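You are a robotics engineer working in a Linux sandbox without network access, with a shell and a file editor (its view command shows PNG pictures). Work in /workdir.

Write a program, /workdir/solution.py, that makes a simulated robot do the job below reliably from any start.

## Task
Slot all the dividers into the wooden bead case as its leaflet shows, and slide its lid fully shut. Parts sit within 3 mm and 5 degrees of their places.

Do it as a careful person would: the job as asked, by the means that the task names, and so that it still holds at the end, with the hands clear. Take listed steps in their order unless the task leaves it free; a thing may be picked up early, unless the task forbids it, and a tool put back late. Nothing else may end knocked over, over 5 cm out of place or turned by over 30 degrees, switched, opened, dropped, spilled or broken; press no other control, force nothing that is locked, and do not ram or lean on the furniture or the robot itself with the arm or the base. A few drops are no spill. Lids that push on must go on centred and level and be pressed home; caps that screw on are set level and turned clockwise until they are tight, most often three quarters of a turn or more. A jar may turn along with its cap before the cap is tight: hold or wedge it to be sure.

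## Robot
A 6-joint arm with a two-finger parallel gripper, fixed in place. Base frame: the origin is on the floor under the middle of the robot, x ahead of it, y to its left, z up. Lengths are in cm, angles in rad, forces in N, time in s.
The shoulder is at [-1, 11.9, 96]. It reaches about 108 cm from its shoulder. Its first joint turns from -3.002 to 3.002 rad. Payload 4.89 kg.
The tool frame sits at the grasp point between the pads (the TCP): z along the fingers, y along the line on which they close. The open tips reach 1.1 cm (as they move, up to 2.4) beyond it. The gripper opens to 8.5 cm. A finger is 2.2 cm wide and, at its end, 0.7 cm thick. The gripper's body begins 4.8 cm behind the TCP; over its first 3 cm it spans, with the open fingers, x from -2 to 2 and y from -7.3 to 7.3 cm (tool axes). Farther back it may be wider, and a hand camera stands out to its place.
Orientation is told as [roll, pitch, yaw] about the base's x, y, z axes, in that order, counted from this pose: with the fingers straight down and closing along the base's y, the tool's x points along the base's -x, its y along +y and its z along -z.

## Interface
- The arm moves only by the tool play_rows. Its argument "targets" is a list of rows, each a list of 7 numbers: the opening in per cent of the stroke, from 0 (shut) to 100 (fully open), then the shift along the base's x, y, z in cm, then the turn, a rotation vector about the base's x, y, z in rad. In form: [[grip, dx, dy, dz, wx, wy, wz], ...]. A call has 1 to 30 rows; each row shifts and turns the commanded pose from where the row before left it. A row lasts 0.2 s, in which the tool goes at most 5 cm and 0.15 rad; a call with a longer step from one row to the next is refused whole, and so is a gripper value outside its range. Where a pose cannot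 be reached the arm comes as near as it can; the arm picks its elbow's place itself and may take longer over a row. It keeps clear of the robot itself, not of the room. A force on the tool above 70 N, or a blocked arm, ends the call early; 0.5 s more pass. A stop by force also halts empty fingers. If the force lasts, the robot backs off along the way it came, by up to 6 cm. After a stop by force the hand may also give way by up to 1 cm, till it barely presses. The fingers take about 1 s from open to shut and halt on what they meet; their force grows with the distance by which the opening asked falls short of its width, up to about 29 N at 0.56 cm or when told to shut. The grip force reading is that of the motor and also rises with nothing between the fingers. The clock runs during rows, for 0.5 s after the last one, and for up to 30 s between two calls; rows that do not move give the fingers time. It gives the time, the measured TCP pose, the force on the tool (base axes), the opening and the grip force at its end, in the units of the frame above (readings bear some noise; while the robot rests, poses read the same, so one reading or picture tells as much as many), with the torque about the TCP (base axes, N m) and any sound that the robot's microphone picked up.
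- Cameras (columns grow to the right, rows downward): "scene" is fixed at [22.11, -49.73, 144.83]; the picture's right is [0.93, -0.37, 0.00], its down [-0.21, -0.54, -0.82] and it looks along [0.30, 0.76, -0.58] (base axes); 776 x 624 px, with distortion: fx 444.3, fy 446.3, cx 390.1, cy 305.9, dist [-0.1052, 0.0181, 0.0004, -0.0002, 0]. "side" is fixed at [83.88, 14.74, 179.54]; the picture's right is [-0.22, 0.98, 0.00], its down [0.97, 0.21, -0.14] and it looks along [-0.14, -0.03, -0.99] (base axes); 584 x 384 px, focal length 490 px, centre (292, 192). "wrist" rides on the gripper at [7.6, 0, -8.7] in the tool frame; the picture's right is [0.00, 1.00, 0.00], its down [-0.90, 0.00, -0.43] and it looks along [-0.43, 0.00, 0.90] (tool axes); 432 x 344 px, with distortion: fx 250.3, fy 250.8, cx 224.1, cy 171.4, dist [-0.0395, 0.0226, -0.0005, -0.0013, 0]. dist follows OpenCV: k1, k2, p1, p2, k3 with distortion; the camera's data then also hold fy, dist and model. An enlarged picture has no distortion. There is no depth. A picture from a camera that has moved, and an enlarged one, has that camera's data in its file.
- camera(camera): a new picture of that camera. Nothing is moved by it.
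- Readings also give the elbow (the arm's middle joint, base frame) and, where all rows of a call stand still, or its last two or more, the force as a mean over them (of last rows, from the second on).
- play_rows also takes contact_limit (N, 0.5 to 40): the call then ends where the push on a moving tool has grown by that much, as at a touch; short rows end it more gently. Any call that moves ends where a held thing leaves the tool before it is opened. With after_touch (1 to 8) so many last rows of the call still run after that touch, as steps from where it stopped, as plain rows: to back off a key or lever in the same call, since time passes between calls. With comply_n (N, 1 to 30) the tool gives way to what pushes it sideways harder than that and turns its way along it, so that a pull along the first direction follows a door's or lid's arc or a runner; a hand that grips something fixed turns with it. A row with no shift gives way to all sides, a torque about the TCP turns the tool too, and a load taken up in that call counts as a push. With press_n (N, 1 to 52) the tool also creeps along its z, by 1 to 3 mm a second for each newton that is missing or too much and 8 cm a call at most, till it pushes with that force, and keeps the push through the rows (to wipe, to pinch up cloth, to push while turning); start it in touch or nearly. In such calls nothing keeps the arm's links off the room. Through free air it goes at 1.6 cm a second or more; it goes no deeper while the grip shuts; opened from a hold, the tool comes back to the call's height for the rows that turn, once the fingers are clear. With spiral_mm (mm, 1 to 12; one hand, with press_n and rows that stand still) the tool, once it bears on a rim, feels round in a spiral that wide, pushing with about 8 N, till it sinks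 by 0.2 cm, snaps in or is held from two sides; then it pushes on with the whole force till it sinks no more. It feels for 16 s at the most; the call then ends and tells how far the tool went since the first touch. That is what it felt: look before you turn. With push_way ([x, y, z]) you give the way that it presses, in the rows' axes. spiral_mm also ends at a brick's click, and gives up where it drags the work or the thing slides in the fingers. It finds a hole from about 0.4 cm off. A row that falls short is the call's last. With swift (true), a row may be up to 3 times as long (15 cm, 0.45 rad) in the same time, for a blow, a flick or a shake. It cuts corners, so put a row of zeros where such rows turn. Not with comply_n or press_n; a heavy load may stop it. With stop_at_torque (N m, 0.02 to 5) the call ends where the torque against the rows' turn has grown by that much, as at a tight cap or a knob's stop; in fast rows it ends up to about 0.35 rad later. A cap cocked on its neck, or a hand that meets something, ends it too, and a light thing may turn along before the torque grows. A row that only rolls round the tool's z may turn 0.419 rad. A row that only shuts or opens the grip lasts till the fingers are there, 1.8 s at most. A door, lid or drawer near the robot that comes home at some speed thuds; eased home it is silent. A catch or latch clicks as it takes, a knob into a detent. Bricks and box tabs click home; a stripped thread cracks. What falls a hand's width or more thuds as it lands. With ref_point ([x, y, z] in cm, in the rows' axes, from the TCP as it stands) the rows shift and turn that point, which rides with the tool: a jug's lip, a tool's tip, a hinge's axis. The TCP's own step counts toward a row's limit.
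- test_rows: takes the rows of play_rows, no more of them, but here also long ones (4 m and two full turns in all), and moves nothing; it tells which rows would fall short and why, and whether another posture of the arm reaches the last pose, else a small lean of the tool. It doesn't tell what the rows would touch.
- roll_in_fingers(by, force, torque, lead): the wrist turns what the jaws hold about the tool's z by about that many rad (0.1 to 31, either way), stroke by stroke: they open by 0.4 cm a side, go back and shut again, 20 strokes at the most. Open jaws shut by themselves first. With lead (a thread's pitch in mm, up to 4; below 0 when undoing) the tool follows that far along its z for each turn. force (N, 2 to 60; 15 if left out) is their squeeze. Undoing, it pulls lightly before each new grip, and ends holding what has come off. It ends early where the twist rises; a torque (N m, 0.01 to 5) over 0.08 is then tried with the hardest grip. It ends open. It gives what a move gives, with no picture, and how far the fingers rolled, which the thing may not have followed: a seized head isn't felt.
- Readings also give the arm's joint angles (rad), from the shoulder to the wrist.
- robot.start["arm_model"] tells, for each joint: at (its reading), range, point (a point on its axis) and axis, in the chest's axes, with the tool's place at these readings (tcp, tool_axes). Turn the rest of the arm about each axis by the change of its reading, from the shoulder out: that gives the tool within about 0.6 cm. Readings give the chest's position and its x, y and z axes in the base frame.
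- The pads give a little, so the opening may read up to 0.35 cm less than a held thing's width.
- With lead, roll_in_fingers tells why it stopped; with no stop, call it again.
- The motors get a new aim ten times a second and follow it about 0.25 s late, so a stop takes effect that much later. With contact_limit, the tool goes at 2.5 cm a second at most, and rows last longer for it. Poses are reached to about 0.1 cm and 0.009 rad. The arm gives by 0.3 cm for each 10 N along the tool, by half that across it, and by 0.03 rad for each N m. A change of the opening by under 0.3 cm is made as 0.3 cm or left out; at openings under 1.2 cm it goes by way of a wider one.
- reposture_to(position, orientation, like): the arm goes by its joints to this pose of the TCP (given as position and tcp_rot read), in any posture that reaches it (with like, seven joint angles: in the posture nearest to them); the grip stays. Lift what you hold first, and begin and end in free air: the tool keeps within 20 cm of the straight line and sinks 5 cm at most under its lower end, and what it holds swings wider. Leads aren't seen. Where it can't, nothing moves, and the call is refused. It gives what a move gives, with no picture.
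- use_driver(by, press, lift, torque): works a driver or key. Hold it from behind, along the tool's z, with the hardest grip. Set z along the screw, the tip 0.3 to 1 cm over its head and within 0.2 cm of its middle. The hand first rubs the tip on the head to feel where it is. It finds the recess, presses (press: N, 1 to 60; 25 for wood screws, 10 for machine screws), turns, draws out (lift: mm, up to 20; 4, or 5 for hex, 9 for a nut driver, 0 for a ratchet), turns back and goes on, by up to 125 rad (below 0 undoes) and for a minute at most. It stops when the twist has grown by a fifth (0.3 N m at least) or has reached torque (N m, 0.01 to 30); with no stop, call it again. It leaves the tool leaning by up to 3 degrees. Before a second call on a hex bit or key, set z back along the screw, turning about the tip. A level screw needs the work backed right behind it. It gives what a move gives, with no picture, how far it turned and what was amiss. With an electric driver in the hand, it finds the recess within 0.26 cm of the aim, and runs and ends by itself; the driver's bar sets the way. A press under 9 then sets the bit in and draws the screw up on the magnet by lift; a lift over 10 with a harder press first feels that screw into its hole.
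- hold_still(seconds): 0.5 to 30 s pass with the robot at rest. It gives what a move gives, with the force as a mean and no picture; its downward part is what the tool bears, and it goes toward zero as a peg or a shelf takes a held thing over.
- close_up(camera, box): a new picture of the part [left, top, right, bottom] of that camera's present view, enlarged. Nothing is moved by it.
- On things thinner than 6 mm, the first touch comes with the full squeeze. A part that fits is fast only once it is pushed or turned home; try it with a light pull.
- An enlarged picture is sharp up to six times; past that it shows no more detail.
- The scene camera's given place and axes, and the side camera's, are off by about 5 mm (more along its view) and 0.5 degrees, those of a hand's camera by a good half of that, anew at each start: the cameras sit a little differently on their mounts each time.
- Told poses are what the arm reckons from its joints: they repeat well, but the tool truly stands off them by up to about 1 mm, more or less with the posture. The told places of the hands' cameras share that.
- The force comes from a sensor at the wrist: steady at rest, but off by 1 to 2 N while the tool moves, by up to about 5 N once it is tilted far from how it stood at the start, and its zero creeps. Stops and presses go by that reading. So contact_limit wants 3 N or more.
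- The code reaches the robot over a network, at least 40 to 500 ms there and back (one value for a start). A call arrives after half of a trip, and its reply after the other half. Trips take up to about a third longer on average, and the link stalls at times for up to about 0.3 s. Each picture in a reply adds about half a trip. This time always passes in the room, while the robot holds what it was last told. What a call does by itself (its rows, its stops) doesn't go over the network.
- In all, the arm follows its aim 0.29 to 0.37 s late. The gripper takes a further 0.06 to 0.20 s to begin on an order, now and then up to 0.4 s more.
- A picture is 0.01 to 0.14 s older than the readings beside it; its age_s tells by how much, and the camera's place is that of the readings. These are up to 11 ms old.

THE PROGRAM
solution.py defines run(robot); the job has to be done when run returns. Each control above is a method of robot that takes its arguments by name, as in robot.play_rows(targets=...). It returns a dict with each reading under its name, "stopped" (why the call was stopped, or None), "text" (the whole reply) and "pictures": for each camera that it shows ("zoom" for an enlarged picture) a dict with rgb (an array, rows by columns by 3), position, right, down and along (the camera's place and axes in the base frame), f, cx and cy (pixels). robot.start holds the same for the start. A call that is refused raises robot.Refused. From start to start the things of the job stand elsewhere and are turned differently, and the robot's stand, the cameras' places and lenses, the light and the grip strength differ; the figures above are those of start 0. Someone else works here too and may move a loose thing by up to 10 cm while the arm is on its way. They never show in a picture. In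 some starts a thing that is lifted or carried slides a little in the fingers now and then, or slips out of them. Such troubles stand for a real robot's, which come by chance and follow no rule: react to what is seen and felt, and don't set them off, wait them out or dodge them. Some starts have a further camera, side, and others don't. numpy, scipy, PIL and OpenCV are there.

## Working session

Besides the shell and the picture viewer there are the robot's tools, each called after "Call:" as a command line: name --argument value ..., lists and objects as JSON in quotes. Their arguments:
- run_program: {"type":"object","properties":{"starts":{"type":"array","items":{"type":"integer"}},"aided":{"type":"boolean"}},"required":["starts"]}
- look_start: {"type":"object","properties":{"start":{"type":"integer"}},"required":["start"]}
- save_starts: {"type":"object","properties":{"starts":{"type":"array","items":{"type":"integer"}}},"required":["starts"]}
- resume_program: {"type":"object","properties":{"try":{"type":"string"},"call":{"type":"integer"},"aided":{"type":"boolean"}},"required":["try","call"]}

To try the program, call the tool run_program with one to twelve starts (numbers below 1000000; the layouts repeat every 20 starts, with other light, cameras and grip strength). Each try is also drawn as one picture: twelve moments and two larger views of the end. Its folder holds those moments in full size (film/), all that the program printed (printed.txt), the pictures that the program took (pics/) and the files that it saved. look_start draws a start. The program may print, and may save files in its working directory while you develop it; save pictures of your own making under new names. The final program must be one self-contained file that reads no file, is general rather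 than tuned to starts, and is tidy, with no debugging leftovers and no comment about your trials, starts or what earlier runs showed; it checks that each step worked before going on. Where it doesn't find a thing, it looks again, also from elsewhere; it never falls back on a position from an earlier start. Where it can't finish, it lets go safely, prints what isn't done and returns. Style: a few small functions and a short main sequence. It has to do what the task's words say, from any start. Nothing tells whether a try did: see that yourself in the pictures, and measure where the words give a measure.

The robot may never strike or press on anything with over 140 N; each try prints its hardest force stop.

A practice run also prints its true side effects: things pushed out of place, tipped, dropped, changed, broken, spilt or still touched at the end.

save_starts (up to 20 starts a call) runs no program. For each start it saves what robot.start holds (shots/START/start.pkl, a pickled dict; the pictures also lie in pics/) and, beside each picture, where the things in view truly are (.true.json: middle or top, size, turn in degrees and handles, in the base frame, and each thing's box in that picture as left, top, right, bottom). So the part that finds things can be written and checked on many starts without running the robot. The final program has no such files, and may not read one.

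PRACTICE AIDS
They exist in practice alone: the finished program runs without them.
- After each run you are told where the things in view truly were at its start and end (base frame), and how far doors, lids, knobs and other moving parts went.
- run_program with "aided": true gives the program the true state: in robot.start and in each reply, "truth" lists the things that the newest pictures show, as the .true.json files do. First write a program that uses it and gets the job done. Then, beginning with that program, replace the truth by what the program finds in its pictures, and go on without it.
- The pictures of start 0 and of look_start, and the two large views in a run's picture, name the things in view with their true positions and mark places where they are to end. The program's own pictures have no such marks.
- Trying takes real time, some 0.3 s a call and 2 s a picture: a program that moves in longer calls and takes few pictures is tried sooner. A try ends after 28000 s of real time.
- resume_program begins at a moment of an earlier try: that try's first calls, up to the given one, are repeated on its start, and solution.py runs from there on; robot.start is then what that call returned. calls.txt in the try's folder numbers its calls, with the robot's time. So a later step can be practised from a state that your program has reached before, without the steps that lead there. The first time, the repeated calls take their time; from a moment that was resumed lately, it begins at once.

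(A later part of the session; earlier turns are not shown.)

```bash
cd /workdir; ls; ls dev runs; wc -l dev/*.py; cat dev/build.sh
```

```text
__pycache__
dev
pics
runs
shots
solution.py
start0
dev:
act.py
act_v1.py
base.py
build.sh
col.py
log.py
meas.py
meas2.py
mont.py
t1.py
t2.py
t3.py
t4.py
vis.py
x1.py
x6.npy

runs:
002_start6
003_start6
004_start6
005_start1
006_start2
007_start20
007_start21
007_start23
007_start24
007_start25
007_start27
007_start28
007_start29
007_start32
007_start33
007_start37
007_start39
008_start37
009_start37
009_start40
009_start41
009_start43
009_start44
009_start46
010_start37
010_start40
010_start41
010_start43
010_start44
010_start46
011_start40
011_start43
011_start44
011_start45
011_start47
011_start48
011_start50
011_start53
012_start46
012_start59
  556 dev/act.py
  395 dev/act_v1.py
   48 dev/base.py
   20 dev/col.py
   59 dev/log.py
   49 dev/meas.py
   18 dev/meas2.py
    9 dev/mont.py
   28 dev/t1.py
   24 dev/t2.py
   12 dev/t3.py
   24 dev/t4.py
  208 dev/vis.py
   38 dev/x1.py
 1488 total
#!/bin/bash
cd /workdir; if [ "$1" = clean ]; then cat dev/vis.py dev/act.py > solution.py; else cat dev/vis.py dev/act.py dev/log.py $1 > solution.py; fi; python3 -m py_compile solution.py
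```

```bash
cd /workdir; cat dev/vis.py
```

```text
from collections import namedtuple

import cv2
import numpy as np
from scipy.ndimage import gaussian_filter1d, map_coordinates
from scipy.spatial.transform import Rotation

inv = np.linalg.inv

# Sizes in cm. A thing's frame lies in the middle of its underside, x along its length.
LEDGE = 3.35
Shape = namedtuple('Shape', 'name size tint')
CASE = Shape('case', (19.8, 13.2, 4.2), (1, -1, 0))
LONG = Shape('long divider', (17.9, 0.3, 2.8), (-1, 0.5, 0.5))
SHORT = Shape('short divider', (11.9, 0.3, 2.8), (1, -0.5, -0.5))
HANDLE = Shape('lid', (4.8, 1.3, 1.6), (1, -0.5, -0.5))


def frame(x=0., y=0., z=0., yaw=0., pitch=0., roll=0.):
    pose = np.eye(4)
    pose[:3, :3] = Rotation.from_euler('xyz', [roll, pitch, yaw]).as_matrix()
    pose[:3, 3] = x, y, z
    return pose


def carry(pose, points):
    return np.asarray(points, float) @ pose[:3, :3].T + pose[:3, 3]


def yaw_of(pose):
    return np.arctan2(pose[1, 0], pose[0, 0])


def wrap(angle, period=2 * np.pi):
    return (angle + period / 2) % period - period / 2


def table_colour(rgb):
    rgb = cv2.blur(rgb.astype(np.float32), (5, 5)).reshape(-1, 3) + 2
    rgb = rgb[(rgb[:, 1] > 50) & (rgb[:, 2] < rgb[:, 1])]
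    green = rgb[:, 1] / (rgb[:, 0] + rgb[:, 2] / 2)
    return np.median(rgb[green > np.percentile(green, 82)], axis=0)


def classes(rgb):
    """Masks of the materials in colours that are scaled so that the table is grey."""
    red, blue = (np.log((rgb[..., i] + 2) / (rgb[..., 1] + 2)) for i in (0, 2))
    lit = rgb.max(axis=-1) > 25
    return {'table': lit & (abs(red - 0.02) < 0.11) & (abs(blue) < 0.13),
            'white': lit & (red > 0.13) & (red < 0.34) & (blue > 0.03),
            'wood': lit & (red > 0.27) & (red < 0.58) & (blue < -0.12) & (blue > -0.62),
            'haze': np.clip(blue, -0.02, 0.08) * 12 * (abs(red) < 0.13),
            LONG.name: (red < -0.3) * np.clip(rgb @ LONG.tint / 60, 0, 1),
            SHORT.name: ((red > 0.54) & (blue < -0.3)) * np.clip(rgb @ SHORT.tint / 100, 0, 1)}


class View:
    """A picture of the hand's camera, with the pose of the hand that took it."""

    def __init__(self, picture, hand, white, mount):
        self.rgb = picture['rgb'] * (100 / white)
        self.hand, self.mount = hand, mount
        self.told = np.eye(4)
        self.told[:3] = np.transpose([picture[k] for k in ('right', 'down', 'along', 'position')])
        self.focal = np.array([picture['f'], picture.get('fy', picture['f'])])
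        self.centre = np.array([picture['cx'], picture['cy']])
        self.dist = np.zeros(5) if picture.get('dist') is None else picture['dist']

    @property
    def camera(self):
        return self.told @ self.mount

    def pixels(self, points, camera=None):
        local = carry(inv(self.camera if camera is None else camera), points)
        x, y = (local[..., i] / np.maximum(local[..., 2], 0.1) for i in (0, 1))
        k1, k2, p1, p2, k3 = self.dist
        r = np.minimum(x * x + y * y, 2)
        gain = 1 + r * (k1 + r * (k2 + r * k3))
        bent = (x * gain + 2 * p1 * x * y + p2 * (r + 2 * x * x), y * gain + 2 * p2 * x * y + p1 * (r + 2 * y * y))
        return np.stack(bent, axis=-1) * self.focal + self.centre

    def shows(self, pixels):
        """Which pixels lie in the picture and clear of the nearly shut fingers."""
        x, y = np.moveaxis((pixels - self.centre) / self.focal, -1, 0)
        fingers = (y > 0.05) & (abs(x + 0.03) < np.maximum(0.25, 1.75 * (y - 0.15)))
        return ((pixels >= 1) & (pixels <= np.array(self.rgb.shape[1::-1]) - 2)).all(axis=-1) & ~fingers

    def colours(self, pixels):
        where = [pixels[..., 1] - 0.5, pixels[..., 0] - 0.5]
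        return np.stack([map_coordinates(self.rgb[..., i], where, order=1, mode='nearest') for i in range(3)], axis=-1)

    def plan(self, points):
        """Materials and colours at these points of the room; nothing is set where they don't show."""
        pixels = self.pixels(points)
        seen = self.shows(pixels)
        rgb = self.colours(pixels)
        return {name: 1. * mask * seen for name, mask in dict(classes(rgb), seen=True).items()}


def grid(centre, z, half, cell):
    steps = np.arange(-round(half / cell), round(half / cell) + 1) * cell
    return np.stack(np.broadcast_arrays(centre[0] + steps[:, None], centre[1] + steps, z), axis=-1)


def search(points, layers, yaws, reach):
    """Best level poses for a pattern, as (score, pose). A layer is a map and the zone (of x, y) it is averaged on."""
    cell = points[1, 0, 0] - points[0, 0, 0]
    around = grid((0, 0), 0, reach, cell)
    best, turn = np.full(points.shape[:2], -np.inf), np.zeros(points.shape[:2])
    for yaw in yaws:
        local = carry(frame(yaw=-yaw), around)
        score = 0
        for image, zone in layers:
            kernel = zone(local[..., 0], local[..., 1]).astype(np.float32)
            score = score + cv2.filter2D(image.astype(np.float32), -1, kernel / kernel.sum(), borderType=cv2.BORDER_CONSTANT)
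        turn[score > best] = yaw
        best = np.maximum(best, score)
    peaks = np.argwhere(best >= cv2.dilate(best, np.ones((2 * round(2 / cell) + 1,) * 2)))
    peaks = sorted(map(tuple, peaks), key=lambda at: -best[at])[:12]
    return [(best[at], frame(*points[at], turn[at])) for at in peaks]


def block(half_x, half_y, hole=(0, 0), at=(0, 0)):
    """The zone of a rectangle, with or without a hole."""
    def zone(x, y):
        x, y = abs(x - at[0]), abs(y - at[1])
        return (x <= half_x) & (y <= half_y) & ~((x < hole[0]) & (y < hole[1]))
    return zone


def outline(shape, eye):
    """Points on the outline of a box as seen from eye, with directions along and out of it."""
    size = np.array(shape.size)
    ends = np.array([[-0.5, -0.5, 0], [0.5, 0.5, 1]]) * size
    facing = [eye < ends[0], eye > ends[1]]
    found = []
    for along, a, b in ((0, 1, 2), (1, 2, 0), (2, 0, 1)):
        count = int(np.clip(size[along] / 0.25, 6, 50))
        for i, j in ((0, 0), (0, 1), (1, 0), (1, 1)):
            if facing[i][a] != facing[j][b]:
                edge = np.zeros((3, count, 3))
                margin = min(0.3, size[along] / 3)
                edge[0, :, along] = np.linspace(ends[0, along] + margin, ends[1, along] - margin, count)
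                edge[0, :, a], edge[0, :, b] = ends[i, a], ends[j, b]
                edge[1, :, along], edge[2, :, a], edge[2, :, b] = 1, 2 * i - 1, 2 * j - 1
                found.append(edge)
    points, along, out = np.concatenate(found, axis=1)
    if shape is CASE:
        low = points[:, 1] < -5.6
        points[low, 2] = np.minimum(points[low, 2], LEDGE)
    return points, along, out


def find_edges(view, shape, pose, mount, reach):
    """For each point of the outline: the pixel where the thing's colour ends, and whether there is one."""
    camera = view.told @ mount
    points, along, out = outline(shape, carry(inv(pose), camera[:3, 3]))
    at, ahead, beside = (view.pixels(carry(pose, points + 0.05 * d), camera) for d in (0, along, out))
    normal = (ahead - at)[:, ::-1] * (1, -1)
    normal *= (np.sign(np.sum(normal * (beside - at), axis=1)) / (np.linalg.norm(normal, axis=1) + 1e-9))[:, None]
    span = max(3., reach * view.focal[0] / np.linalg.norm(camera[:3, 3] - pose[:3, 3]))
    steps = np.arange(-span - 3, span + 3.1, 0.5)
    track = at[:, None] + steps[:, None] * normal[:, None]
    rgb = view.colours(track)
    fall = -gaussian_filter1d(rgb @ shape.tint, 1.6, axis=1, order=1) * view.shows(track)
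    if shape is CASE:
        fall *= np.roll(classes(rgb)['table'], -6, axis=1)
    rows, peak = np.arange(len(at)), 6 + np.argmax((fall * (1 - 0.3 * abs(steps) / span))[:, 6:-6], axis=1)
    before, top, after = (fall[rows, peak + k] for k in (-1, 0, 1))
    shift = steps[peak] + 0.25 * np.clip((before - after) / np.minimum(before - 2 * top + after, -1e-6), -1, 1)
    shown = view.shows(at - 3 * normal) & view.shows(at + 3 * normal)
    return points[shown], along[shown], normal[shown], (at + shift[:, None] * normal)[shown], (top > 1.5)[shown]


Fit = namedtuple('Fit', 'pose mount share counts error')


def fit(views, shape, pose, slack, reaches, mount_slack=(0,) * 6):
    """Lay the thing's outline on its edges in the views. slack tells how far each of x, y, z, yaw, pitch and roll
    may be off; mount_slack tells the same for the camera on its mount."""
    slack = np.r_[slack, mount_slack]
    free = slack > 0

    def unpack(values):
        full = np.zeros(12)
        full[free] = values * slack[free]
        return pose @ frame(*full[:6]), views[0].mount @ frame(*full[6:])

    def misses(values):
        placed, mount = unpack(values)
        return np.concatenate([np.sum((view.pixels(carry(placed, points), view.told @ mount) - edge) * normal, axis=1)
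                               + 99 * ~sharp for view, (points, _, normal, edge, sharp) in zip(views, edges)])

    values = np.zeros(free.sum())
    for reach in reaches:
        edges = [find_edges(view, shape, *unpack(values), reach) for view in views]
        sharp = np.concatenate([e[4] for e in edges])
        miss = misses(values)
        slope = np.stack([(misses(values + 0.01 * step) - miss) / 0.01 for step in np.eye(len(values))], axis=1)
        change = np.zeros(len(values))
        for scale in np.geomspace(30 * reach, 0.3 + 2 * reach, 8):
            weighted = slope.T * sharp / (1 + ((miss + slope @ change) / scale) ** 2)
            change = -np.linalg.solve(weighted @ slope + np.eye(len(values)), weighted @ miss + values)
        values = values + change
    off = abs(misses(values))
    good = off < 1
    counts = np.concatenate([e[1] for e in edges])[good].sum(axis=0)
    return Fit(*unpack(values), good.sum() / max(len(good), 1), counts, np.mean(np.minimum(np.r_[off, 1], 1) ** 2))
```

```bash
cd /workdir; cat dev/act.py
```

```text
TIP = 2.38            # shut fingertips below the TCP
FLOOR = 0.4           # top of the case's floor
RACK_FLOOR = 0.6
SHEET = 0.3
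SLOTS = [(LONG, frame(0, y, FLOOR)) for y in (1.9, -1.9)] + \
        [(SHORT, frame(x, 0, FLOOR, np.pi / 2)) for x in (-5.8, 5.8, -2.9, 2.9, 0)]
HANDLE_ON_LID = frame(0, -4.0, SHEET)
LID_SHUT = frame(0, -0.3, LEDGE)
GRIP = {LONG: frame(1.45, 0, -3.0), SHORT: frame(0.4, 0, -3.0), HANDLE: frame(0, 0, -TIP - 0.3)}
AJAR = 15
REACH = 90.7          # from the first joint, with the fingers straight down at the table


class Trouble(Exception):
    """A step didn't work out."""


def angles(pose):
    return Rotation.from_matrix(pose[:3, :3]).as_euler('xyz')[::-1]


def raised(pose, height):
    return frame(z=height) @ pose


def outward(pose):
    """The level offset of a pose from the arm's first joint."""
    return np.array([pose[0, 3] - 6, pose[1, 3], 0])


def radius(pose):
    return np.linalg.norm(outward(pose))


def turned_like(pose, way):
    """The same place, turned by half a turn if that brings its x nearer to this direction."""
    return pose if pose[:3, 0] @ way >= 0 else pose @ frame(yaw=np.pi)


class Arm:
    """The robot. A pose of the hand has z up and x away from the camera when the fingers point down."""

    def __init__(self, robot):
        self.robot, self.reading = robot, robot.start
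        self.aim = self.hand
        self.opening = AJAR
        self.mount, self.white = np.eye(4), None

    @property
    def hand(self):
        return frame(*self.reading['position'], *self.reading['tcp_rot'][::-1])

    def rows(self, goal, step):
        start, end = (np.r_[pose[:3, 3], angles(pose)] for pose in (self.aim, goal))
        azimuth = [np.arctan2(at[1] - 12, at[0] - 6) for at in (start, end)]
        start[3], end[3] = (a + wrap(at[3] - a) for a, at in zip(azimuth, (start, end)))
        count = int(max(np.linalg.norm((end - start)[:3]) / step, np.linalg.norm((end - start)[3:]) / min(0.13, step / 10))) + 1
        poses = [frame(*at) for at in np.linspace(start, end, count + 1)]
        self.aim = goal
        return [[self.opening, *(b[:3, 3] - a[:3, 3]).tolist(), *Rotation.from_matrix(b[:3, :3] @ a[:3, :3].T).as_rotvec().tolist()]
                for a, b in zip(poses, poses[1:])]

    def move(self, *goals, step=3.5, **options):
        """Go through the goals in straight lines; tells whether nothing stopped the arm."""
        rows = [row for goal in goals for row in self.rows(goal, step)]
        for first in range(0, len(rows), 30):
            self.reading = self.robot.play_rows(targets=rows[first:first + 30], **options)
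            if self.reading['stopped'] or 'out of reach' in self.reading['text']:
                self.aim = self.hand
                return False
        return True

    def go(self, *goals, **options):
        if not self.move(*goals, **options):
            raise Trouble(self.reading['stopped'] or 'out of reach')

    def settle(self, goal, **options):
        """Go to the goal and take out what the arm misses it by."""
        self.go(goal, **options)
        for _ in range(4):
            shift = goal[:3, 3] - self.hand[:3, 3]
            turn = wrap(angles(goal) - angles(self.hand))
            shift[:2] *= np.hypot(*shift[:2]) > 0.06
            shift[2] *= abs(shift[2]) > 0.07
            turn *= abs(turn) > 0.0055
            if not (shift.any() or turn.any()):
                return
            self.go(frame(*(self.aim[:3, 3] + 0.6 * shift), *(angles(self.aim) + 0.6 * turn)))

    def fingers(self, opening):
        self.opening = opening
        self.reading = self.robot.play_rows(targets=[[opening, 0, 0, 0, 0, 0, 0]])
        return self.reading['finger_gap']

    def picture(self):
        return self.robot.camera(camera='wrist')['pictures']['wrist']

    def look(self):
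        return View(self.picture(), self.hand, self.white, self.mount)


class Bench:
    """What is known of the table and of the things on it."""

    def __init__(self, arm):
        self.arm = arm
        self.z = self.case = self.rack = None
        self.back = np.inf

    def above(self, at, height, yaw=0.):
        return frame(at[0], at[1], self.z + height, yaw)

    def facing(self, pose):
        """The same place, with the hand's camera on the side away from the leaflet."""
        offsets = self.leaflet - pose[:3, 3]
        return turned_like(pose, min(offsets, key=np.linalg.norm, default=outward(pose)))

    def look_from(self, pose):
        self.travel(frame(*outward(pose) * min(0, (REACH - 6) / radius(pose) - 1)) @ pose)
        return self.arm.look()

    def travel(self, goal):
        """Go up, across in front of the leaflet and down to the goal. The hand turns near the case, where there is room."""
        here = self.arm.aim
        top = max(min(here[2, 3], goal[2, 3]), self.z + 10.5)
        path = [raised(pose, top - pose[2, 3]) for pose in (here, goal)]
        lane = min(here[0, 3], goal[0, 3], self.back - 15)
        turns = abs(wrap(yaw_of(here) - yaw_of(goal))) > 0.4
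        if turns or abs(here[1, 3] - goal[1, 3]) > 12:
            path[1:1] = [frame(x=lane - pose[0, 3]) @ pose for pose in path]
        if turns and self.case is not None:
            path[2:2] = [frame(y=self.case[1, 3] - pose[1, 3]) @ pose for pose in path[1:3]]
        self.arm.go(*path, goal)

    def survey(self):
        """Look over the table from three places, and map it."""
        arm, shots = self.arm, []
        arm.go(raised(arm.aim, max(0, 100 - arm.aim[2, 3])))
        for y in sorted((-20, 5, 30), reverse=bool(arm.aim[1, 3] > 5)):
            arm.go(frame(48, y, 113, pitch=-0.3))
            shots.append((arm.picture(), arm.hand))
        if arm.white is None:
            arm.white = table_colour(np.vstack([picture['rgb'] for picture, _ in shots]))
        self.views = [View(*shot, arm.white, arm.mount) for shot in shots]
        if self.z is None:
            self.z = min(np.arange(60, 90, 0.5), key=self.mismatch) - 1.5
        points, table = self.chart(0)
        inside = np.cumsum(opened(table['table'] > 0.5, 5), axis=0) > 0
        self.front = ~inside
        self.wall = inside & (closed(opened(inside & (table['white'] > 0.5), 3), 25))
        self.leaflet = points[self.wall]
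        self.back = self.leaflet[:, 0].min(initial=np.inf)

    def mismatch(self, z):
        plans = [view.plan(grid((75, 0), z, 50, 1)) for view in self.views]
        pairs = [(a['table'] > 0, b['table'] > 0, a['seen'] * b['seen'] > 0) for a, b in zip(plans, plans[1:] + plans[:1])]
        return sum(np.sum((a ^ b) & both) for a, b, both in pairs) / (1 + sum(np.sum((a | b) & both) for a, b, both in pairs))

    def chart(self, height):
        points = grid((75, 0), self.z + height, 55, 0.5)
        plans = [view.plan(points) for view in self.views]
        count = np.maximum(sum(plan['seen'] for plan in plans), 1)
        return points, {name: sum(plan[name] for plan in plans) / count for name in plans[0]}


def opened(mask, size):
    return cv2.morphologyEx(mask.astype(np.uint8), cv2.MORPH_OPEN, np.ones((size, size))) > 0


def closed(mask, size):
    return cv2.morphologyEx(mask.astype(np.uint8), cv2.MORPH_CLOSE, np.ones((size, size))) > 0


def within(points, pose, half_x, half_y):
    local = carry(inv(pose), points)
    return block(half_x, half_y)(local[..., 0], local[..., 1])


LEVEL = (2, 2, 0, 0.1, 0, 0)
HALF_TURN = np.radians(np.arange(0, 180, 4))


def is_case(found):
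    return found.share > 0.55 and min(found.counts[:2]) >= 12


def case_candidates(points, plan):
    filling = np.maximum(plan['wood'], np.maximum(plan[LONG.name], plan[SHORT.name]))
    layers = [(plan['wood'] - plan['table'], block(9.6, 6.3, (7.6, 4.3))), (filling - plan['table'], block(8, 5)),
              (plan['table'], block(13, 9.7, (11.4, 8.1)))]
    return [raised(pose, -2) for score, pose in search(points, layers, HALF_TURN, 17)[:3] if score > 1.5]


def calibrate(bench):
    """Find the case, feel the height of its floor, and learn from it how the camera sits on the hand."""
    arm = bench.arm
    bench.survey()
    for pose in case_candidates(*bench.chart(2)):
        found = fit([bench.look_from(bench.above(pose[:2, 3], 25))], CASE, pose, (2, 2, 2, 0.1, 0, 0), (3, 2, 1, 0.4))
        if found.share > 0.4:
            break
    else:
        raise Trouble('the case is not in sight')
    centre = found.pose[:3, 3]
    arm.opening = 0
    arm.go(frame(*centre[:2], centre[2] + 8))
    if arm.move(frame(*centre[:2], centre[2] + 1.5), step=0.15, contact_limit=3):
        raise Trouble("the case's floor wasn't felt")
    bench.z = arm.hand[2, 3] - TIP - FLOOR
    arm.opening = AJAR
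    views = []
    for height, yaw, ahead in ((12, 0, -2), (17, 1.2, 1), (25, 0, 0), (17, -1.2, 1)):
        arm.go(*[bench.above(centre, 8)][:not views], bench.above(centre, height, yaw) @ frame(ahead))
        views.append(arm.look())
    start = bench.above(centre, 0, yaw_of(found.pose))
    best = min((fit(views, CASE, start @ frame(yaw=flip), LEVEL, (1.5, 1, 0.6, 0.3, 0.2), (0.4,) * 3 + (0.008,) * 3)
                for flip in (0, np.pi)), key=lambda found: found.error)
    if best.share < 0.8 or abs(bench.z - centre[2]) > 1.5:
        raise Trouble('the views of the case disagree')
    bench.case, arm.mount = best.pose, best.mount


def track_case(bench, view):
    """Renew the case's pose from a view; tells whether it was near where it had been."""
    found = fit([view], CASE, bench.case, LEVEL, (1, 0.5, 0.2))
    if is_case(found):
        bench.case = found.pose
    return is_case(found)


def find_case(bench):
    """Look for the case about where it was, from higher up each time."""
    for height, ahead in ((22, 0), (30, -4), (34, -10)):
        view = bench.look_from(bench.above(bench.case[:2, 3] + (ahead, 0), height))
        if track_case(bench, view):
            return
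        points = grid(bench.case[:2, 3], bench.z + 2, 30, 0.5)
        for pose in case_candidates(points, view.plan(points)):
            found = fit([view], CASE, turned_like(pose, bench.case[:3, 0]), LEVEL, (2, 1, 0.5, 0.2))
            if is_case(found):
                bench.case = found.pose
                return
    raise Trouble('the case is not in sight')


def find_rack(bench, shape):
    bench.survey()
    points, plan = bench.chart(2)
    colour = plan[shape.name] * ~within(points, bench.case, 12, 9) * ~bench.wall
    bench.rack = raised(search(points, [(colour, block(7, 7)), (colour, block(3, 3))], [0], 7)[0][1], -2)


def sight_dividers(bench, shape):
    """Rough poses of the dividers of this kind that stand in the rack, the nearest first."""
    length = shape.size[0] / 2
    for _ in range(3):
        view = bench.look_from(raised(bench.rack @ frame(2), 25))
        points = grid(bench.rack[:2, 3], bench.z + RACK_FLOOR + shape.size[2], 24, 0.15)
        colour = view.plan(points)[shape.name] * ~within(points, bench.case, 10.4, 7.1)
        layers = [(colour, block(length, 0.16)), (-0.5 * colour, block(length + 1, 1.5, (length + 0.2, 1.1)))]
        peaks = search(points, layers, np.radians(np.arange(0, 180, 2)), length + 2)
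        poses = sorted((raised(pose, -shape.size[2]) for score, pose in peaks if score > max(0.25, peaks[0][0] / 2)), key=radius)
        if not poses:
            find_rack(bench, shape)
            continue
        offset = inv(bench.rack) @ poses[0]
        bench.rack = turned_like(poses[0], bench.rack[:3, 0])
        if abs(offset[0, 3]) < 1.5 and abs(offset[1, 3]) < 7 and abs(offset[1, 0]) < 0.2:
            return poses
        bench.rack = bench.facing(poses[0])
    raise Trouble(f'no {shape.name} is in sight')


def grasp(arm, shape, pose):
    """Come down on a thing and shut the fingers; gives its pose in the hand."""
    arm.go(pose @ inv(GRIP[shape]), step=0.5, contact_limit=4)
    if abs(arm.fingers(0) - shape.size[1]) > 0.17 * shape.size[1] + 0.1:
        raise Trouble(f'the fingers missed the {shape.name}')
    return frame(*(inv(arm.hand) @ pose)[:3, 3] * (1, 0, 1))


def take_divider(bench, shape):
    """Take the nearest divider of this kind. Draw the rack closer by it if the farthest is out of reach."""
    arm = bench.arm
    poses = sight_dividers(bench, shape)
    pose = bench.facing(poses[0])
    bench.travel(raised(pose @ inv(GRIP[shape]), 4.2))
    found = fit([arm.look()], shape, pose, LEVEL, (1.2, 0.6, 0.3, 0.15))
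    if found.share < 0.6 or found.counts[0] < 15:
        raise Trouble(f'the {shape.name} has moved')
    arm.go(raised(found.pose @ inv(GRIP[shape]), 3))
    held = grasp(arm, shape, found.pose)
    beyond = radius(poses[-1]) - REACH
    if beyond > 0.3:
        share = arm.aim[:3, 1] @ outward(poses[-1]) / radius(poses[-1])
        arm.go(arm.aim @ frame(y=np.clip(-beyond / share, -4, 4)), step=0.5, contact_limit=8)
    arm.go(raised(arm.aim, 2), step=0.5)
    return held


def in_hand(view, shape, held):
    if view.gap < 0.15:
        raise Trouble(f'the {shape.name} has slipped out of the fingers')
    return inv(view.hand) @ fit([view], shape, view.hand @ held, (0.5, 0.1, 0, 0.01, 0, 0), (0.6, 0.3, 0.15)).pose


def line_up(bench, shape, held, place):
    """Bring the held divider to a pose in the case's frame, by what the camera shows of both."""
    arm = bench.arm
    for _ in range(4):
        view = arm.look()
        view.gap = arm.reading['finger_gap']
        held = in_hand(view, shape, held)
        if not track_case(bench, view):
            raise Trouble('the case has moved')
        goal = bench.case @ place @ inv(held)
        if np.linalg.norm(goal[:3, 3] - view.hand[:3, 3]) < 0.5:
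            arm.settle(goal, step=1)
            return held
        arm.go(goal, step=1, contact_limit=6)
    raise Trouble(f"the {shape.name} doesn't come to rest over its place")


def true_up(bench, shape, slot, held):
    """Press the divider level on the rim, across a corner of the case, and so feel how deep it hangs in the fingers.
    If it has slid, take it anew there."""
    arm = bench.arm
    rests = [frame(side * 9.45, 6.3, CASE.size[2], -side * np.pi / 4) @ frame(y=-0.39 * shape.size[0]) for side in (1, -1)]
    rest = max((bench.facing(bench.case @ pose) for pose in rests), key=lambda pose: pose[:3, 0] @ (bench.case @ slot)[:3, 0])
    arm.go(raised(rest @ inv(held), 2.6))
    if arm.move(raised(arm.aim, -3.6), step=0.4, contact_limit=12):
        raise Trouble(f'the {shape.name} has slipped out of the fingers')
    pose = arm.hand @ held
    held = inv(arm.hand) @ frame(*pose[:2, 3], rest[2, 3], yaw_of(pose), 0, angles(pose)[2])
    print('DEPTH', held[2, 3].round(2))
    if abs(held[2, 3] - GRIP[shape][2, 3]) > 0.6:
        view = arm.look()
        view.gap = arm.reading['finger_gap']
        pose = view.hand @ in_hand(view, shape, held)
        arm.fingers(AJAR)
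        held = grasp(arm, shape, frame(*pose[:3, 3], yaw_of(pose)))
    arm.go(raised(arm.aim, 1), step=1)
    return held


def slot_in(bench, shape, slot, held):
    """A long divider goes down between the walls askew, where it has play, and is straightened on top of its slots."""
    arm = bench.arm
    slot = inv(bench.case) @ bench.facing(bench.case @ slot)
    bench.travel(raised(bench.case @ slot @ inv(held), 7))
    if not track_case(bench, arm.look()):
        raise Trouble('the case has moved')
    held = true_up(bench, shape, slot, held)
    side = np.sign((inv(bench.case @ slot) @ arm.aim)[1, 0])

    def at(height, skew=0.):
        return raised(slot, height - FLOOR) @ frame(yaw=side * skew)

    def hand_at(*where):
        return bench.case @ at(*where) @ inv(held)

    skew = 0.25 * (shape is LONG)
    arm.go(hand_at(5.2, skew))
    held = line_up(bench, shape, held, at(4.8, skew))
    if shape is LONG:
        arm.go(hand_at(3.7, skew), hand_at(3.7, 0.14), step=0.25, contact_limit=4)
        arm.move(raised(arm.aim, -0.9), step=0.1, contact_limit=3.5)
        height = (inv(bench.case) @ arm.hand @ held)[2, 3]
        print('LINER', round(height, 2))
        arm.go(hand_at(height), step=0.25)
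        held = line_up(bench, shape, held, at(height))
    arm.move(raised(arm.aim, (hand_at(2.6) - arm.hand)[2, 3]), step=0.2, contact_limit=6)
    arm.reading = arm.robot.hold_still(seconds=0.5)
    print('ENTER', arm.reading['ft_force'], (np.array(arm.reading['wrist_torque']) @ arm.hand[:3, :3]).round(2))
    arm.move(raised(arm.aim, (hand_at(-0.2) - arm.hand)[2, 3]), step=0.2, contact_limit=6)
    short = (arm.hand - hand_at(FLOOR))[2, 3]
    print('SHORT', round(short, 2))
    if short > 0.6:
        raise Trouble(f'the {shape.name} stopped {short:.1f} cm above the floor')
    arm.fingers(AJAR)
    arm.go(raised(arm.aim, 3.5), step=1)


def press_home(bench, shape, slot):
    """Press on the slot's divider with a fingertip; tells how far its top stands above its place."""
    arm = bench.arm
    top = bench.facing(bench.case @ slot) @ frame(0.7 * (shape is LONG), 0.35, shape.size[2] + TIP)
    arm.opening = 0
    arm.go(frame(*top[:2, 3], arm.aim[2, 3], yaw_of(top)))
    arm.fingers(0)
    arm.move(raised(top, -0.5), step=0.2, contact_limit=6)
    proud = arm.hand[2, 3] - top[2, 3]
    arm.go(raised(arm.aim, 1))
    arm.opening = AJAR
    return proud


def fill_slot(bench, shape, slot):
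    arm = bench.arm
    held = take_divider(bench, shape)
    for _ in range(5):
        try:
            slot_in(bench, shape, slot, held)
            break
        except Trouble as trouble:
            if arm.reading['finger_gap'] < 0.15:
                arm.look()
                bench.survey()
                raise
            arm.go(raised(arm.aim, max(0, bench.z + 10.5 - arm.aim[2, 3])), step=1)
            if not track_case(bench, arm.look()):
                find_case(bench)
    else:
        raise Trouble('no way')
    proud = press_home(bench, shape, slot)
    print('PROUD', round(proud, 2))
    if abs(proud) > 0.25:
        raise Trouble('not seated')


def lid_candidates(points, plan):
    at = (0, 4.0)
    layers = [(plan['wood'], block(2.3, 0.6)), (plan['table'], block(5, 3.6, (3.6, 2.2))),
              (plan['haze'], block(8.8, 5.7, at=at)), (-plan['haze'], block(12, 8.9, (10, 6.9), at))]
    return [pose for score, pose in search(points, layers, np.radians(np.arange(0, 360, 5)), 18)[:3] if score > 1.3]


def find_handle(bench):
    arm = bench.arm
    for rough in lid_candidates(*bench.chart(1)):
        view = bench.look_from(bench.above(rough[:2, 3], 24))
        points = grid(rough[:2, 3], bench.z + 1.2, 24, 0.3)
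        for pose in lid_candidates(points, view.plan(points))[:1]:
            found = fit([view], HANDLE, raised(pose, SHEET - 1.2), LEVEL, (0.8, 0.5, 0.2))
            if found.share > 0.5:
                return found.pose
    raise Trouble('the lid is not in sight')


def make_room(bench, lid):
    """If the lid couldn't be held in front of the case, drag the case as little as is needed."""
    arm = bench.arm
    points, plan = bench.chart(0)
    taken = ~(plan['table'] > 0.1) & ~within(points, bench.case, 14, 11)
    tall = points[bench.wall | opened(taken & ~bench.front & ~within(points, bench.rack, 16, 16) & ~within(points, lid, 12, 9), 5)]
    low = points[bench.wall | opened(taken, 3) | within(points, lid, 9.4, 6.3)]

    def fits(move):
        goal = moved(move)
        return not within(tall, goal @ frame(y=-13), 12, 8.5).any() and \
            not any(within(low, moved(move * part), 10.4, 7.1).any() for part in (0.25, 0.5, 0.75, 1) if move.any())

    def moved(move):
        return frame(*(bench.case[:3, 3] + (*move[:2], 0)), yaw_of(bench.case) + move[2])

    moves = np.mgrid[-16:8.1:2, -12:12.1:2, -2:2.1:0.25].reshape(3, -1).T
    move = next((move for move in sorted(moves, key=lambda move: np.linalg.norm(move * (1, 1, 10))) if fits(move)), None)
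    print('MOVE', move)
    pickle.dump(dict(points=points, plan=plan, tall=tall, low=low, case=bench.case, lid=lid, rack=bench.rack, wall=bench.wall, front=bench.front), open('room.pkl', 'wb'))
    if move is None:
        raise Trouble('there is no room for the lid in front of the case')
    if move.any():
        goal = moved(move)
        find_case(bench)
        middle = bench.facing(bench.case @ SLOTS[-1][1])
        bench.travel(raised(middle @ inv(GRIP[SHORT]), 3))
        grasp(arm, SHORT, middle)
        arm.go(goal @ inv(bench.case) @ arm.aim, step=0.5, contact_limit=12)
        bench.case = goal
        arm.fingers(AJAR)
        arm.go(raised(arm.aim, 3.5), step=1)
        find_case(bench)


def take_lid(bench):
    """Make room in front of the case and lift the lid by its handle; gives the handle's pose in the hand."""
    arm = bench.arm
    find_case(bench)
    bench.survey()
    handle = find_handle(bench)
    make_room(bench, handle @ inv(HANDLE_ON_LID))

    def strain(flip):
        poses = [pose @ flip for pose in (handle, bench.case, bench.case @ frame(y=-16))]
        return max(abs(wrap(yaw_of(pose) - np.arctan2(*outward(pose)[1::-1]))) for pose in poses)

    flip = min((np.eye(4), frame(yaw=np.pi)), key=strain)
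    arm.opening = 30
    bench.travel(raised(handle @ flip @ inv(GRIP[HANDLE]), 6) @ frame(2))
    found = fit([arm.look()], HANDLE, handle, LEVEL, (0.6, 0.3, 0.15))
    if found.share < 0.5 or found.counts[0] < 10:
        raise Trouble('the lid has moved')
    arm.go(raised(found.pose @ flip @ inv(GRIP[HANDLE]), 2))
    held = grasp(arm, HANDLE, found.pose @ flip) @ flip
    arm.go(raised(arm.aim, 2), step=0.5)
    return held


def slide_lid(bench, held):
    arm = bench.arm

    def hand_at(depth, height, nose=0., skew=0.):
        """The hand's pose with the lid's leading edge that far past the case's front and over the ledge."""
        lid = frame(0, depth - 6.6, LEDGE + height, roll=-nose) @ frame(y=-6.3, yaw=skew)
        return bench.case @ lid @ HANDLE_ON_LID @ inv(held)

    bench.travel(hand_at(10.5, 11))
    if not track_case(bench, arm.look()):
        raise Trouble('the case has moved')
    rest = hand_at(11.5, CASE.size[2] - LEDGE, skew=0.25)
    arm.go(raised(rest, 2))
    if arm.move(raised(rest, -1), step=0.4, contact_limit=10):
        raise Trouble('the lid has slipped out of the fingers')
    pose = arm.hand @ held
    held = inv(arm.hand) @ frame(*pose[:2, 3], bench.z + CASE.size[2] + SHEET, yaw_of(pose))
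    print('DEPTH', held[2, 3].round(2))
    view = arm.look()
    fit([view], HANDLE, view.hand @ held, (0.5, 0, 0, 0, 0, 0), (0.6, 0.3, 0.15))
    arm.go(raised(arm.aim, 2), hand_at(0.5, 2.8, 0.03))
    arm.look()
    arm.settle(hand_at(0.5, 0.5, 0.03), step=1, contact_limit=5)
    arm.go(hand_at(0.5, -0.08, 0.03), step=0.2, contact_limit=5)
    arm.go(hand_at(2.0, -0.05, 0.03), step=0.2, contact_limit=5)
    arm.go(hand_at(3.0, 0.03), step=0.2, contact_limit=5)
    arm.look()
    arm.go(hand_at(6, 0.03), step=0.5, contact_limit=5)
    arm.look()
    play = (arm.fingers(22) - 1.4) / 2
    arm.move(hand_at(12.6 + play + 0.4, 0.1), step=0.4, contact_limit=8)
    handle = arm.hand @ held @ frame(y=-play)
    arm.go(frame(*-bench.case[:3, 1] * play) @ arm.aim)
    arm.go(raised(arm.aim, 4), step=1)
    find_case(bench)
    found = fit([arm.look()], HANDLE, bench.case @ LID_SHUT @ HANDLE_ON_LID, LEVEL, (0.6, 0.3, 0.15))
    print('LEFT', (inv(bench.case) @ handle)[:3, 3].round(2), (inv(bench.case) @ found.pose)[:3, 3].round(2))


def shut_lid(bench):
    for _ in range(3):
        try:
            held = take_lid(bench)
            break
        except Trouble:
            pass
    slide_lid(bench, held)


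def run(robot):
    bench = Bench(Arm(robot))
    calibrate(bench)
    find_rack(bench, LONG)
    for shape, slot in SLOTS:
        fill_slot(bench, shape, slot)
    shut_lid(bench)
```

```bash
cd /workdir; cat dev/log.py; cat dev/x1.py; cat dev/t4.py; cat dev/mont.py
```

```text
# ---- development instrumentation ----
import functools, traceback, pickle
_LOG = open('log.txt', 'w'); _print = print; _NOTES = []
def print(*a):
    _print(*a, file=_LOG, flush=True)
    if str(a[0]).startswith(('! TROUBLE', 'Not')): _NOTES.append(' '.join(map(str, a))[:90])
def _truth_pose(t):
    return t['centre'], t['yaw'], t['tilt']
class _Spy:
    def __init__(s, r): s.r = r; s.start = r.start; s.Refused = r.Refused; s.n = 0; s.last = r.start
    def __getattr__(s, name):
        def call(**kw):
            s.n += 1
            r = getattr(s.r, name)(**kw)
            if 'position' in r:
                s.last = r
                extra = [l for l in r['text'].split('\n') if not l.startswith(('t:', 'position', 'tcp_rot', 'ft_', 'wrist_t', 'finger_', 'grasp_', 'joint', 'elbow', 'chest', 'mean force', 'stopped in row'))]
                print(f"  {s.n} t{r['t']} n{len(kw.get('targets', []))}", r['position'], r['tcp_rot'], 'F', r['ft_force'], 'T', r['wrist_torque'], 'gap', r['finger_gap'], (r['stopped'] or '')[:70], *extra)
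            else:
                msg = ''
                for t in r.get('truth', []):
                    k = t['name']
                    if k in ('long divider', 'short divider', 'sliding lid'):
                        h = frame(*s.last['position'], *s.last['tcp_rot'][::-1]); loc = carry(inv(h), t['centre'])
                        if np.linalg.norm(loc) < 7 and s.last['finger_gap'] < 1.3 and (abs(loc[1]) < 0.7 or 'lid' in k): msg += f" HELD {k} {loc.round(2).tolist()} yaw {t['yaw']} tilt {t['tilt']}"
                    if k == 'wooden bead case': msg += f" CASE {t['centre'][:2]} {t['yaw']} {t['tilt']}"
                print(f'  {s.n} {name}', msg)
            return r
        return call
def _p(T): return f'{T[:3,3].round(2).tolist()} {np.degrees(angles(T)).round(1).tolist()}'
_fit = fit
def fit(views, shape, pose, slack, *a, **k):
    f = _fit(views, shape, pose, slack, *a, **k)
    d = inv(pose) @ f.pose
    print(f'    fit {shape.name} {_p(f.pose)} d {_p(d)} share {f.share:.2f} n {f.counts.astype(int).tolist()} err {f.error:.3f}' + (f' mount {_p(f.mount)}' if len(views) > 2 else ''))
    return f
_search = search
def search(*a, **k):
    r = _search(*a, **k); print('    search', [(round(float(s), 2), p[:2, 3].round(1).tolist(), round(np.degrees(yaw_of(p)))) for s, p in r[:3]]); return r
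def _trace(name):
    f = globals()[name]
    def g(*a, **k):
        print('>', name, *[x.name for x in a if hasattr(x, 'tint')])
        try: r = f(*a, **k)
        except Trouble as e: print('! TROUBLE in', name, e); raise
        if isinstance(r, np.ndarray) and r.shape == (4, 4): print('<', name, _p(r))
        return r
    globals()[name] = g
for _n in ('true_up sight_dividers fill_slot press_home find_handle calibrate find_case find_rack find_divider take_divider slot_in find_lid shut_lid take_lid slide_lid make_room shift_case is_seated stand_up').split():
    if _n in globals(): _trace(_n)
_run = run
def run(robot):
    try: _run(_Spy(robot))
    except Trouble as e: _print('ENDED', e); print('ENDED', e)
    except Exception: print(traceback.format_exc()); _print(traceback.format_exc()[-300:])
    else: _print('FINISHED'); print('FINISHED')
    _print(len(_NOTES), 'troubles', *_NOTES[:1])

def _flat(bench, shape, near):
    r = bench.arm.robot.camera(camera='wrist')
    t = min((t for t in r['truth'] if t['name'] == shape.name), key=lambda t: np.hypot(*(np.array(t['centre'][:2]) - near)))
    print('TRUTH', t['centre'], t['yaw'], t['tilt'])
    return t
def _run(robot):
    bench = Bench(Arm(robot)); arm = bench.arm
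    calibrate(bench); find_rack(bench, LONG)
    spot = np.array([58., 8.])
    for shape, side, tilt in ((LONG, 1, 1.85), (SHORT, -1, 1.85), (SHORT, 1, 1.75)):
        held = take_divider(bench, shape)
        bench.travel(bench.above(spot, 4.0))
        arm.go(bench.above(spot, 4.0) @ frame(roll=0.3))
        arm.fingers(45)
        bench.look_from(bench.above(spot + (2, 0), 22))
        t = _flat(bench, shape, spot)
        grip = turned_like(bench.above(t['centre'], 0, np.radians(t['yaw'])), (1, 0, 0))
        arm.opening = 43
        bench.travel(raised(grip, 4))
        arm.move(raised(grip, 1.5), step=0.2, contact_limit=3)
        print('TIP', arm.hand[2, 3] - bench.z, arm.reading['finger_gap'])
        print('GAP', arm.fingers(0))
        arm.go(raised(arm.aim, 2), step=0.5)
        up = frame(62, 8, bench.z + 26, -side * np.pi / 2)
        bench.travel(up)
        arm.go(up @ frame(roll=side * tilt))
        print(arm.reading['joint angles'])
        _flat(bench, shape, up[:2, 3]); robot.close_up(camera='scene', box=[150, 100, 650, 500])
        arm.fingers(41)
        arm.reading = robot.hold_still(seconds=1)
        _flat(bench, shape, up[:2, 3])
        print('GAP', arm.fingers(0))
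        arm.go(up)
        _flat(bench, shape, up[:2, 3])
        bench.travel(bench.above((58, 30 if False else 18 + 4 * (tilt < 1.8) - 26 * (shape is LONG)), 3.0))
        arm.fingers(30)
        arm.go(raised(arm.aim, 8))
import json,sys,re
from PIL import Image
exec(open('dev/vis.py').read())
def load(run,n):
    j=json.load(open(f'runs/{run}/pics/{n:03d}_wrist.json'))
    j['rgb']=np.array(Image.open(f'runs/{run}/pics/{n:03d}_wrist.png').convert('RGB'))
    return j
if __name__=='__main__':
    run='008_start37'
    white=table_colour(np.vstack([load(run,n)['rgb'] for n in (3,6,8)]))
    print(json.load(open(f'runs/{run}/pics/051_wrist.json')))
    mount=frame(-0.01,0.07,-0.11,*np.radians([-0.1,-0.1,0.2]))
    # hand from camera
    for n in (51,54,57,62,67,86,88,93,100,105):
        p=load(run,n); v=View(p,None,white,mount)
        cam=np.eye(4); cam[:3]=np.transpose([[0,1,0],[0.9,0,0.43],[0.43,0,-0.9],[-7.6,0,8.7]]); 
        a=np.arctan2(0.43,0.9); cam[:3,1]=[np.cos(a),0,np.sin(a)]; cam[:3,2]=[np.sin(a),0,-np.cos(a)]
        hand=v.told@inv(cam)
        out=[]
        for slack in ((0.5,0.1,2,0.01,0,0),(0.5,0.1,2,0.01,0.1,0)):
            f=fit([v],LONG,hand@frame(1.4,0,-3),slack,(0.6,0.3,0.15,0.15))
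            h=inv(hand)@f.pose
            out.append(f"{h[:3,3].round(2)} {np.degrees(Rotation.from_matrix(h[:3,:3]).as_euler('xyz')).round(1)} err {f.error:.3f}")
        print(n,*out)
import sys
from PIL import Image
out=sys.argv[1]; c=int(sys.argv[2]); sc=float(sys.argv[3])
ims=[Image.open(f).convert('RGB') for f in sys.argv[4:]]
ims=[i.resize((int(i.width*sc),int(i.height*sc)),Image.LANCZOS) for i in ims]
W=max(i.width for i in ims);H=max(i.height for i in ims)
M=Image.new('RGB',(W*c,H*((len(ims)+c-1)//c)))
for k,i in enumerate(ims): M.paste(i,(k%c*W,k//c*H))
M.save(out)
```

```bash
cd /workdir; ls runs/012_start46 runs/012_start46/pics runs/012_start46/film; grep -n "take_divider" runs/012_start46/log.txt; sed -n '/< take_divider/,$p' runs/012_start46/log.txt | cut -c1-330
```

```text
runs/012_start46:
calls.txt
film
film.png
log.txt
pics
printed.txt
solution.py

runs/012_start46/film:
00_0s.png
01_18s.png
02_27s.png
03_40s.png
04_50s.png
05_55s.png
06_74s.png
07_79s.png
08_95s.png
09_108s.png
10_115s.png
11_121s.png

runs/012_start46/pics:
000_scene.json
000_scene.png
000_side.json
000_side.png
000_wrist.json
000_wrist.png
003_wrist.json
003_wrist.png
006_wrist.json
006_wrist.png
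008_wrist.json
008_wrist.png
011_wrist.json
011_wrist.png
017_wrist.json
017_wrist.png
020_wrist.json
020_wrist.png
022_wrist.json
022_wrist.png
025_wrist.json
025_wrist.png
028_wrist.json
028_wrist.png
031_wrist.json
031_wrist.png
034_wrist.json
034_wrist.png
037_wrist.json
037_wrist.png
041_wrist.json
041_wrist.png
044_wrist.json
044_wrist.png
057_wrist.json
057_wrist.png
058_wrist.json
058_wrist.png
35:> take_divider long divider
51:< take_divider [1.5, 0.0, -3.02] [0.0, 0.0, 0.0]
< take_divider [1.5, 0.0, -3.02] [0.0, 0.0, 0.0]
  39 t87.7 n30 [57.99, 1.88, 84.54] [-0.002, 0.003, -0.004] F [0.1, -0.2, -1.0] T [0.03, 0.03, 0.01] gap 0.29 
  40 t89.5 n5 [58.08, 7.93, 78.05] [-0.002, 0.002, -0.004] F [0.5, -0.2, -0.2] T [0.02, 0.08, 0.0] gap 0.29 
  41 t90.9 n3 [58.07, 7.93, 78.07] [0.298, 0.0, -0.002] F [-0.4, 0.8, -0.7] T [-0.11, -0.04, -0.02] gap 0.29 
  42 t92.4 n1 [58.06, 7.91, 78.07] [0.298, 0.0, -0.003] F [-0.2, 0.3, -0.5] T [-0.03, -0.03, -0.03] gap 3.81  heard: thud, thud
  43 t95.0 n9 [60.03, 7.91, 96.07] [0.0, -0.002, -0.007] F [0.4, 0.0, -0.4] T [-0.01, 0.07, -0.01] gap 3.81 
  44 camera  CASE [78.1, -10.2] 160.0 0
  45 camera  CASE [78.1, -10.2] 160.0 0
TRUTH [62.0, 12.6, 0.1] 24.0 90
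  46 t101.5 n25 [62.09, 12.54, 78.02] [0.0, 0.007, 0.419] F [0.2, 0.4, 0.0] T [-0.06, 0.03, 0.01] gap 3.81 
  47 t104.5 n13 [62.08, 12.49, 76.33] [0.0, 0.005, 0.419] F [-0.1, -0.1, 0.5] T [0.02, 0.02, 0.0] gap 3.81 stopped in row 11: the force on the tool changed by as much as was ask
TIP 2.269999999999996 3.81
  48 t106.0 n1 [62.11, 12.47, 76.44] [-0.002, 0.003, 0.417] F [0.7, -1.3, 2.9] T [-0.04, 0.02, -0.02] gap 0.0 
GAP 0.0
  49 t107.8 n5 [62.07, 12.5, 78.28] [0.0, 0.005, 0.419] F [0.2, -0.3, -0.5] T [0.05, 0.04, 0.01] gap 0.0 
  50 t114.6 n30 [61.99, 2.05, 84.56] [-0.002, -0.002, -1.578] F [0.1, 0.2, -0.7] T [-0.02, 0.02, 0.0] gap 0.0 
  51 t117.0 n8 [61.96, 8.06, 100.03] [-0.002, 0.0, -1.578] F [-0.1, -0.2, 0.0] T [0.03, -0.01, -0.02] gap 0.0 
  52 t120.6 n15 [62.03, 8.09, 100.13] [1.665, 0.005, -1.574] F [-0.3, -0.9, 3.1] T [-0.07, 0.44, 0.07] gap 0.0  out of reach, approached as far as the arm can: row 14 (row 14: joint 4 at its end (1 is at the shoulder); short by 0.1 cm and 0.052 rad)
ENDED out of reach
```

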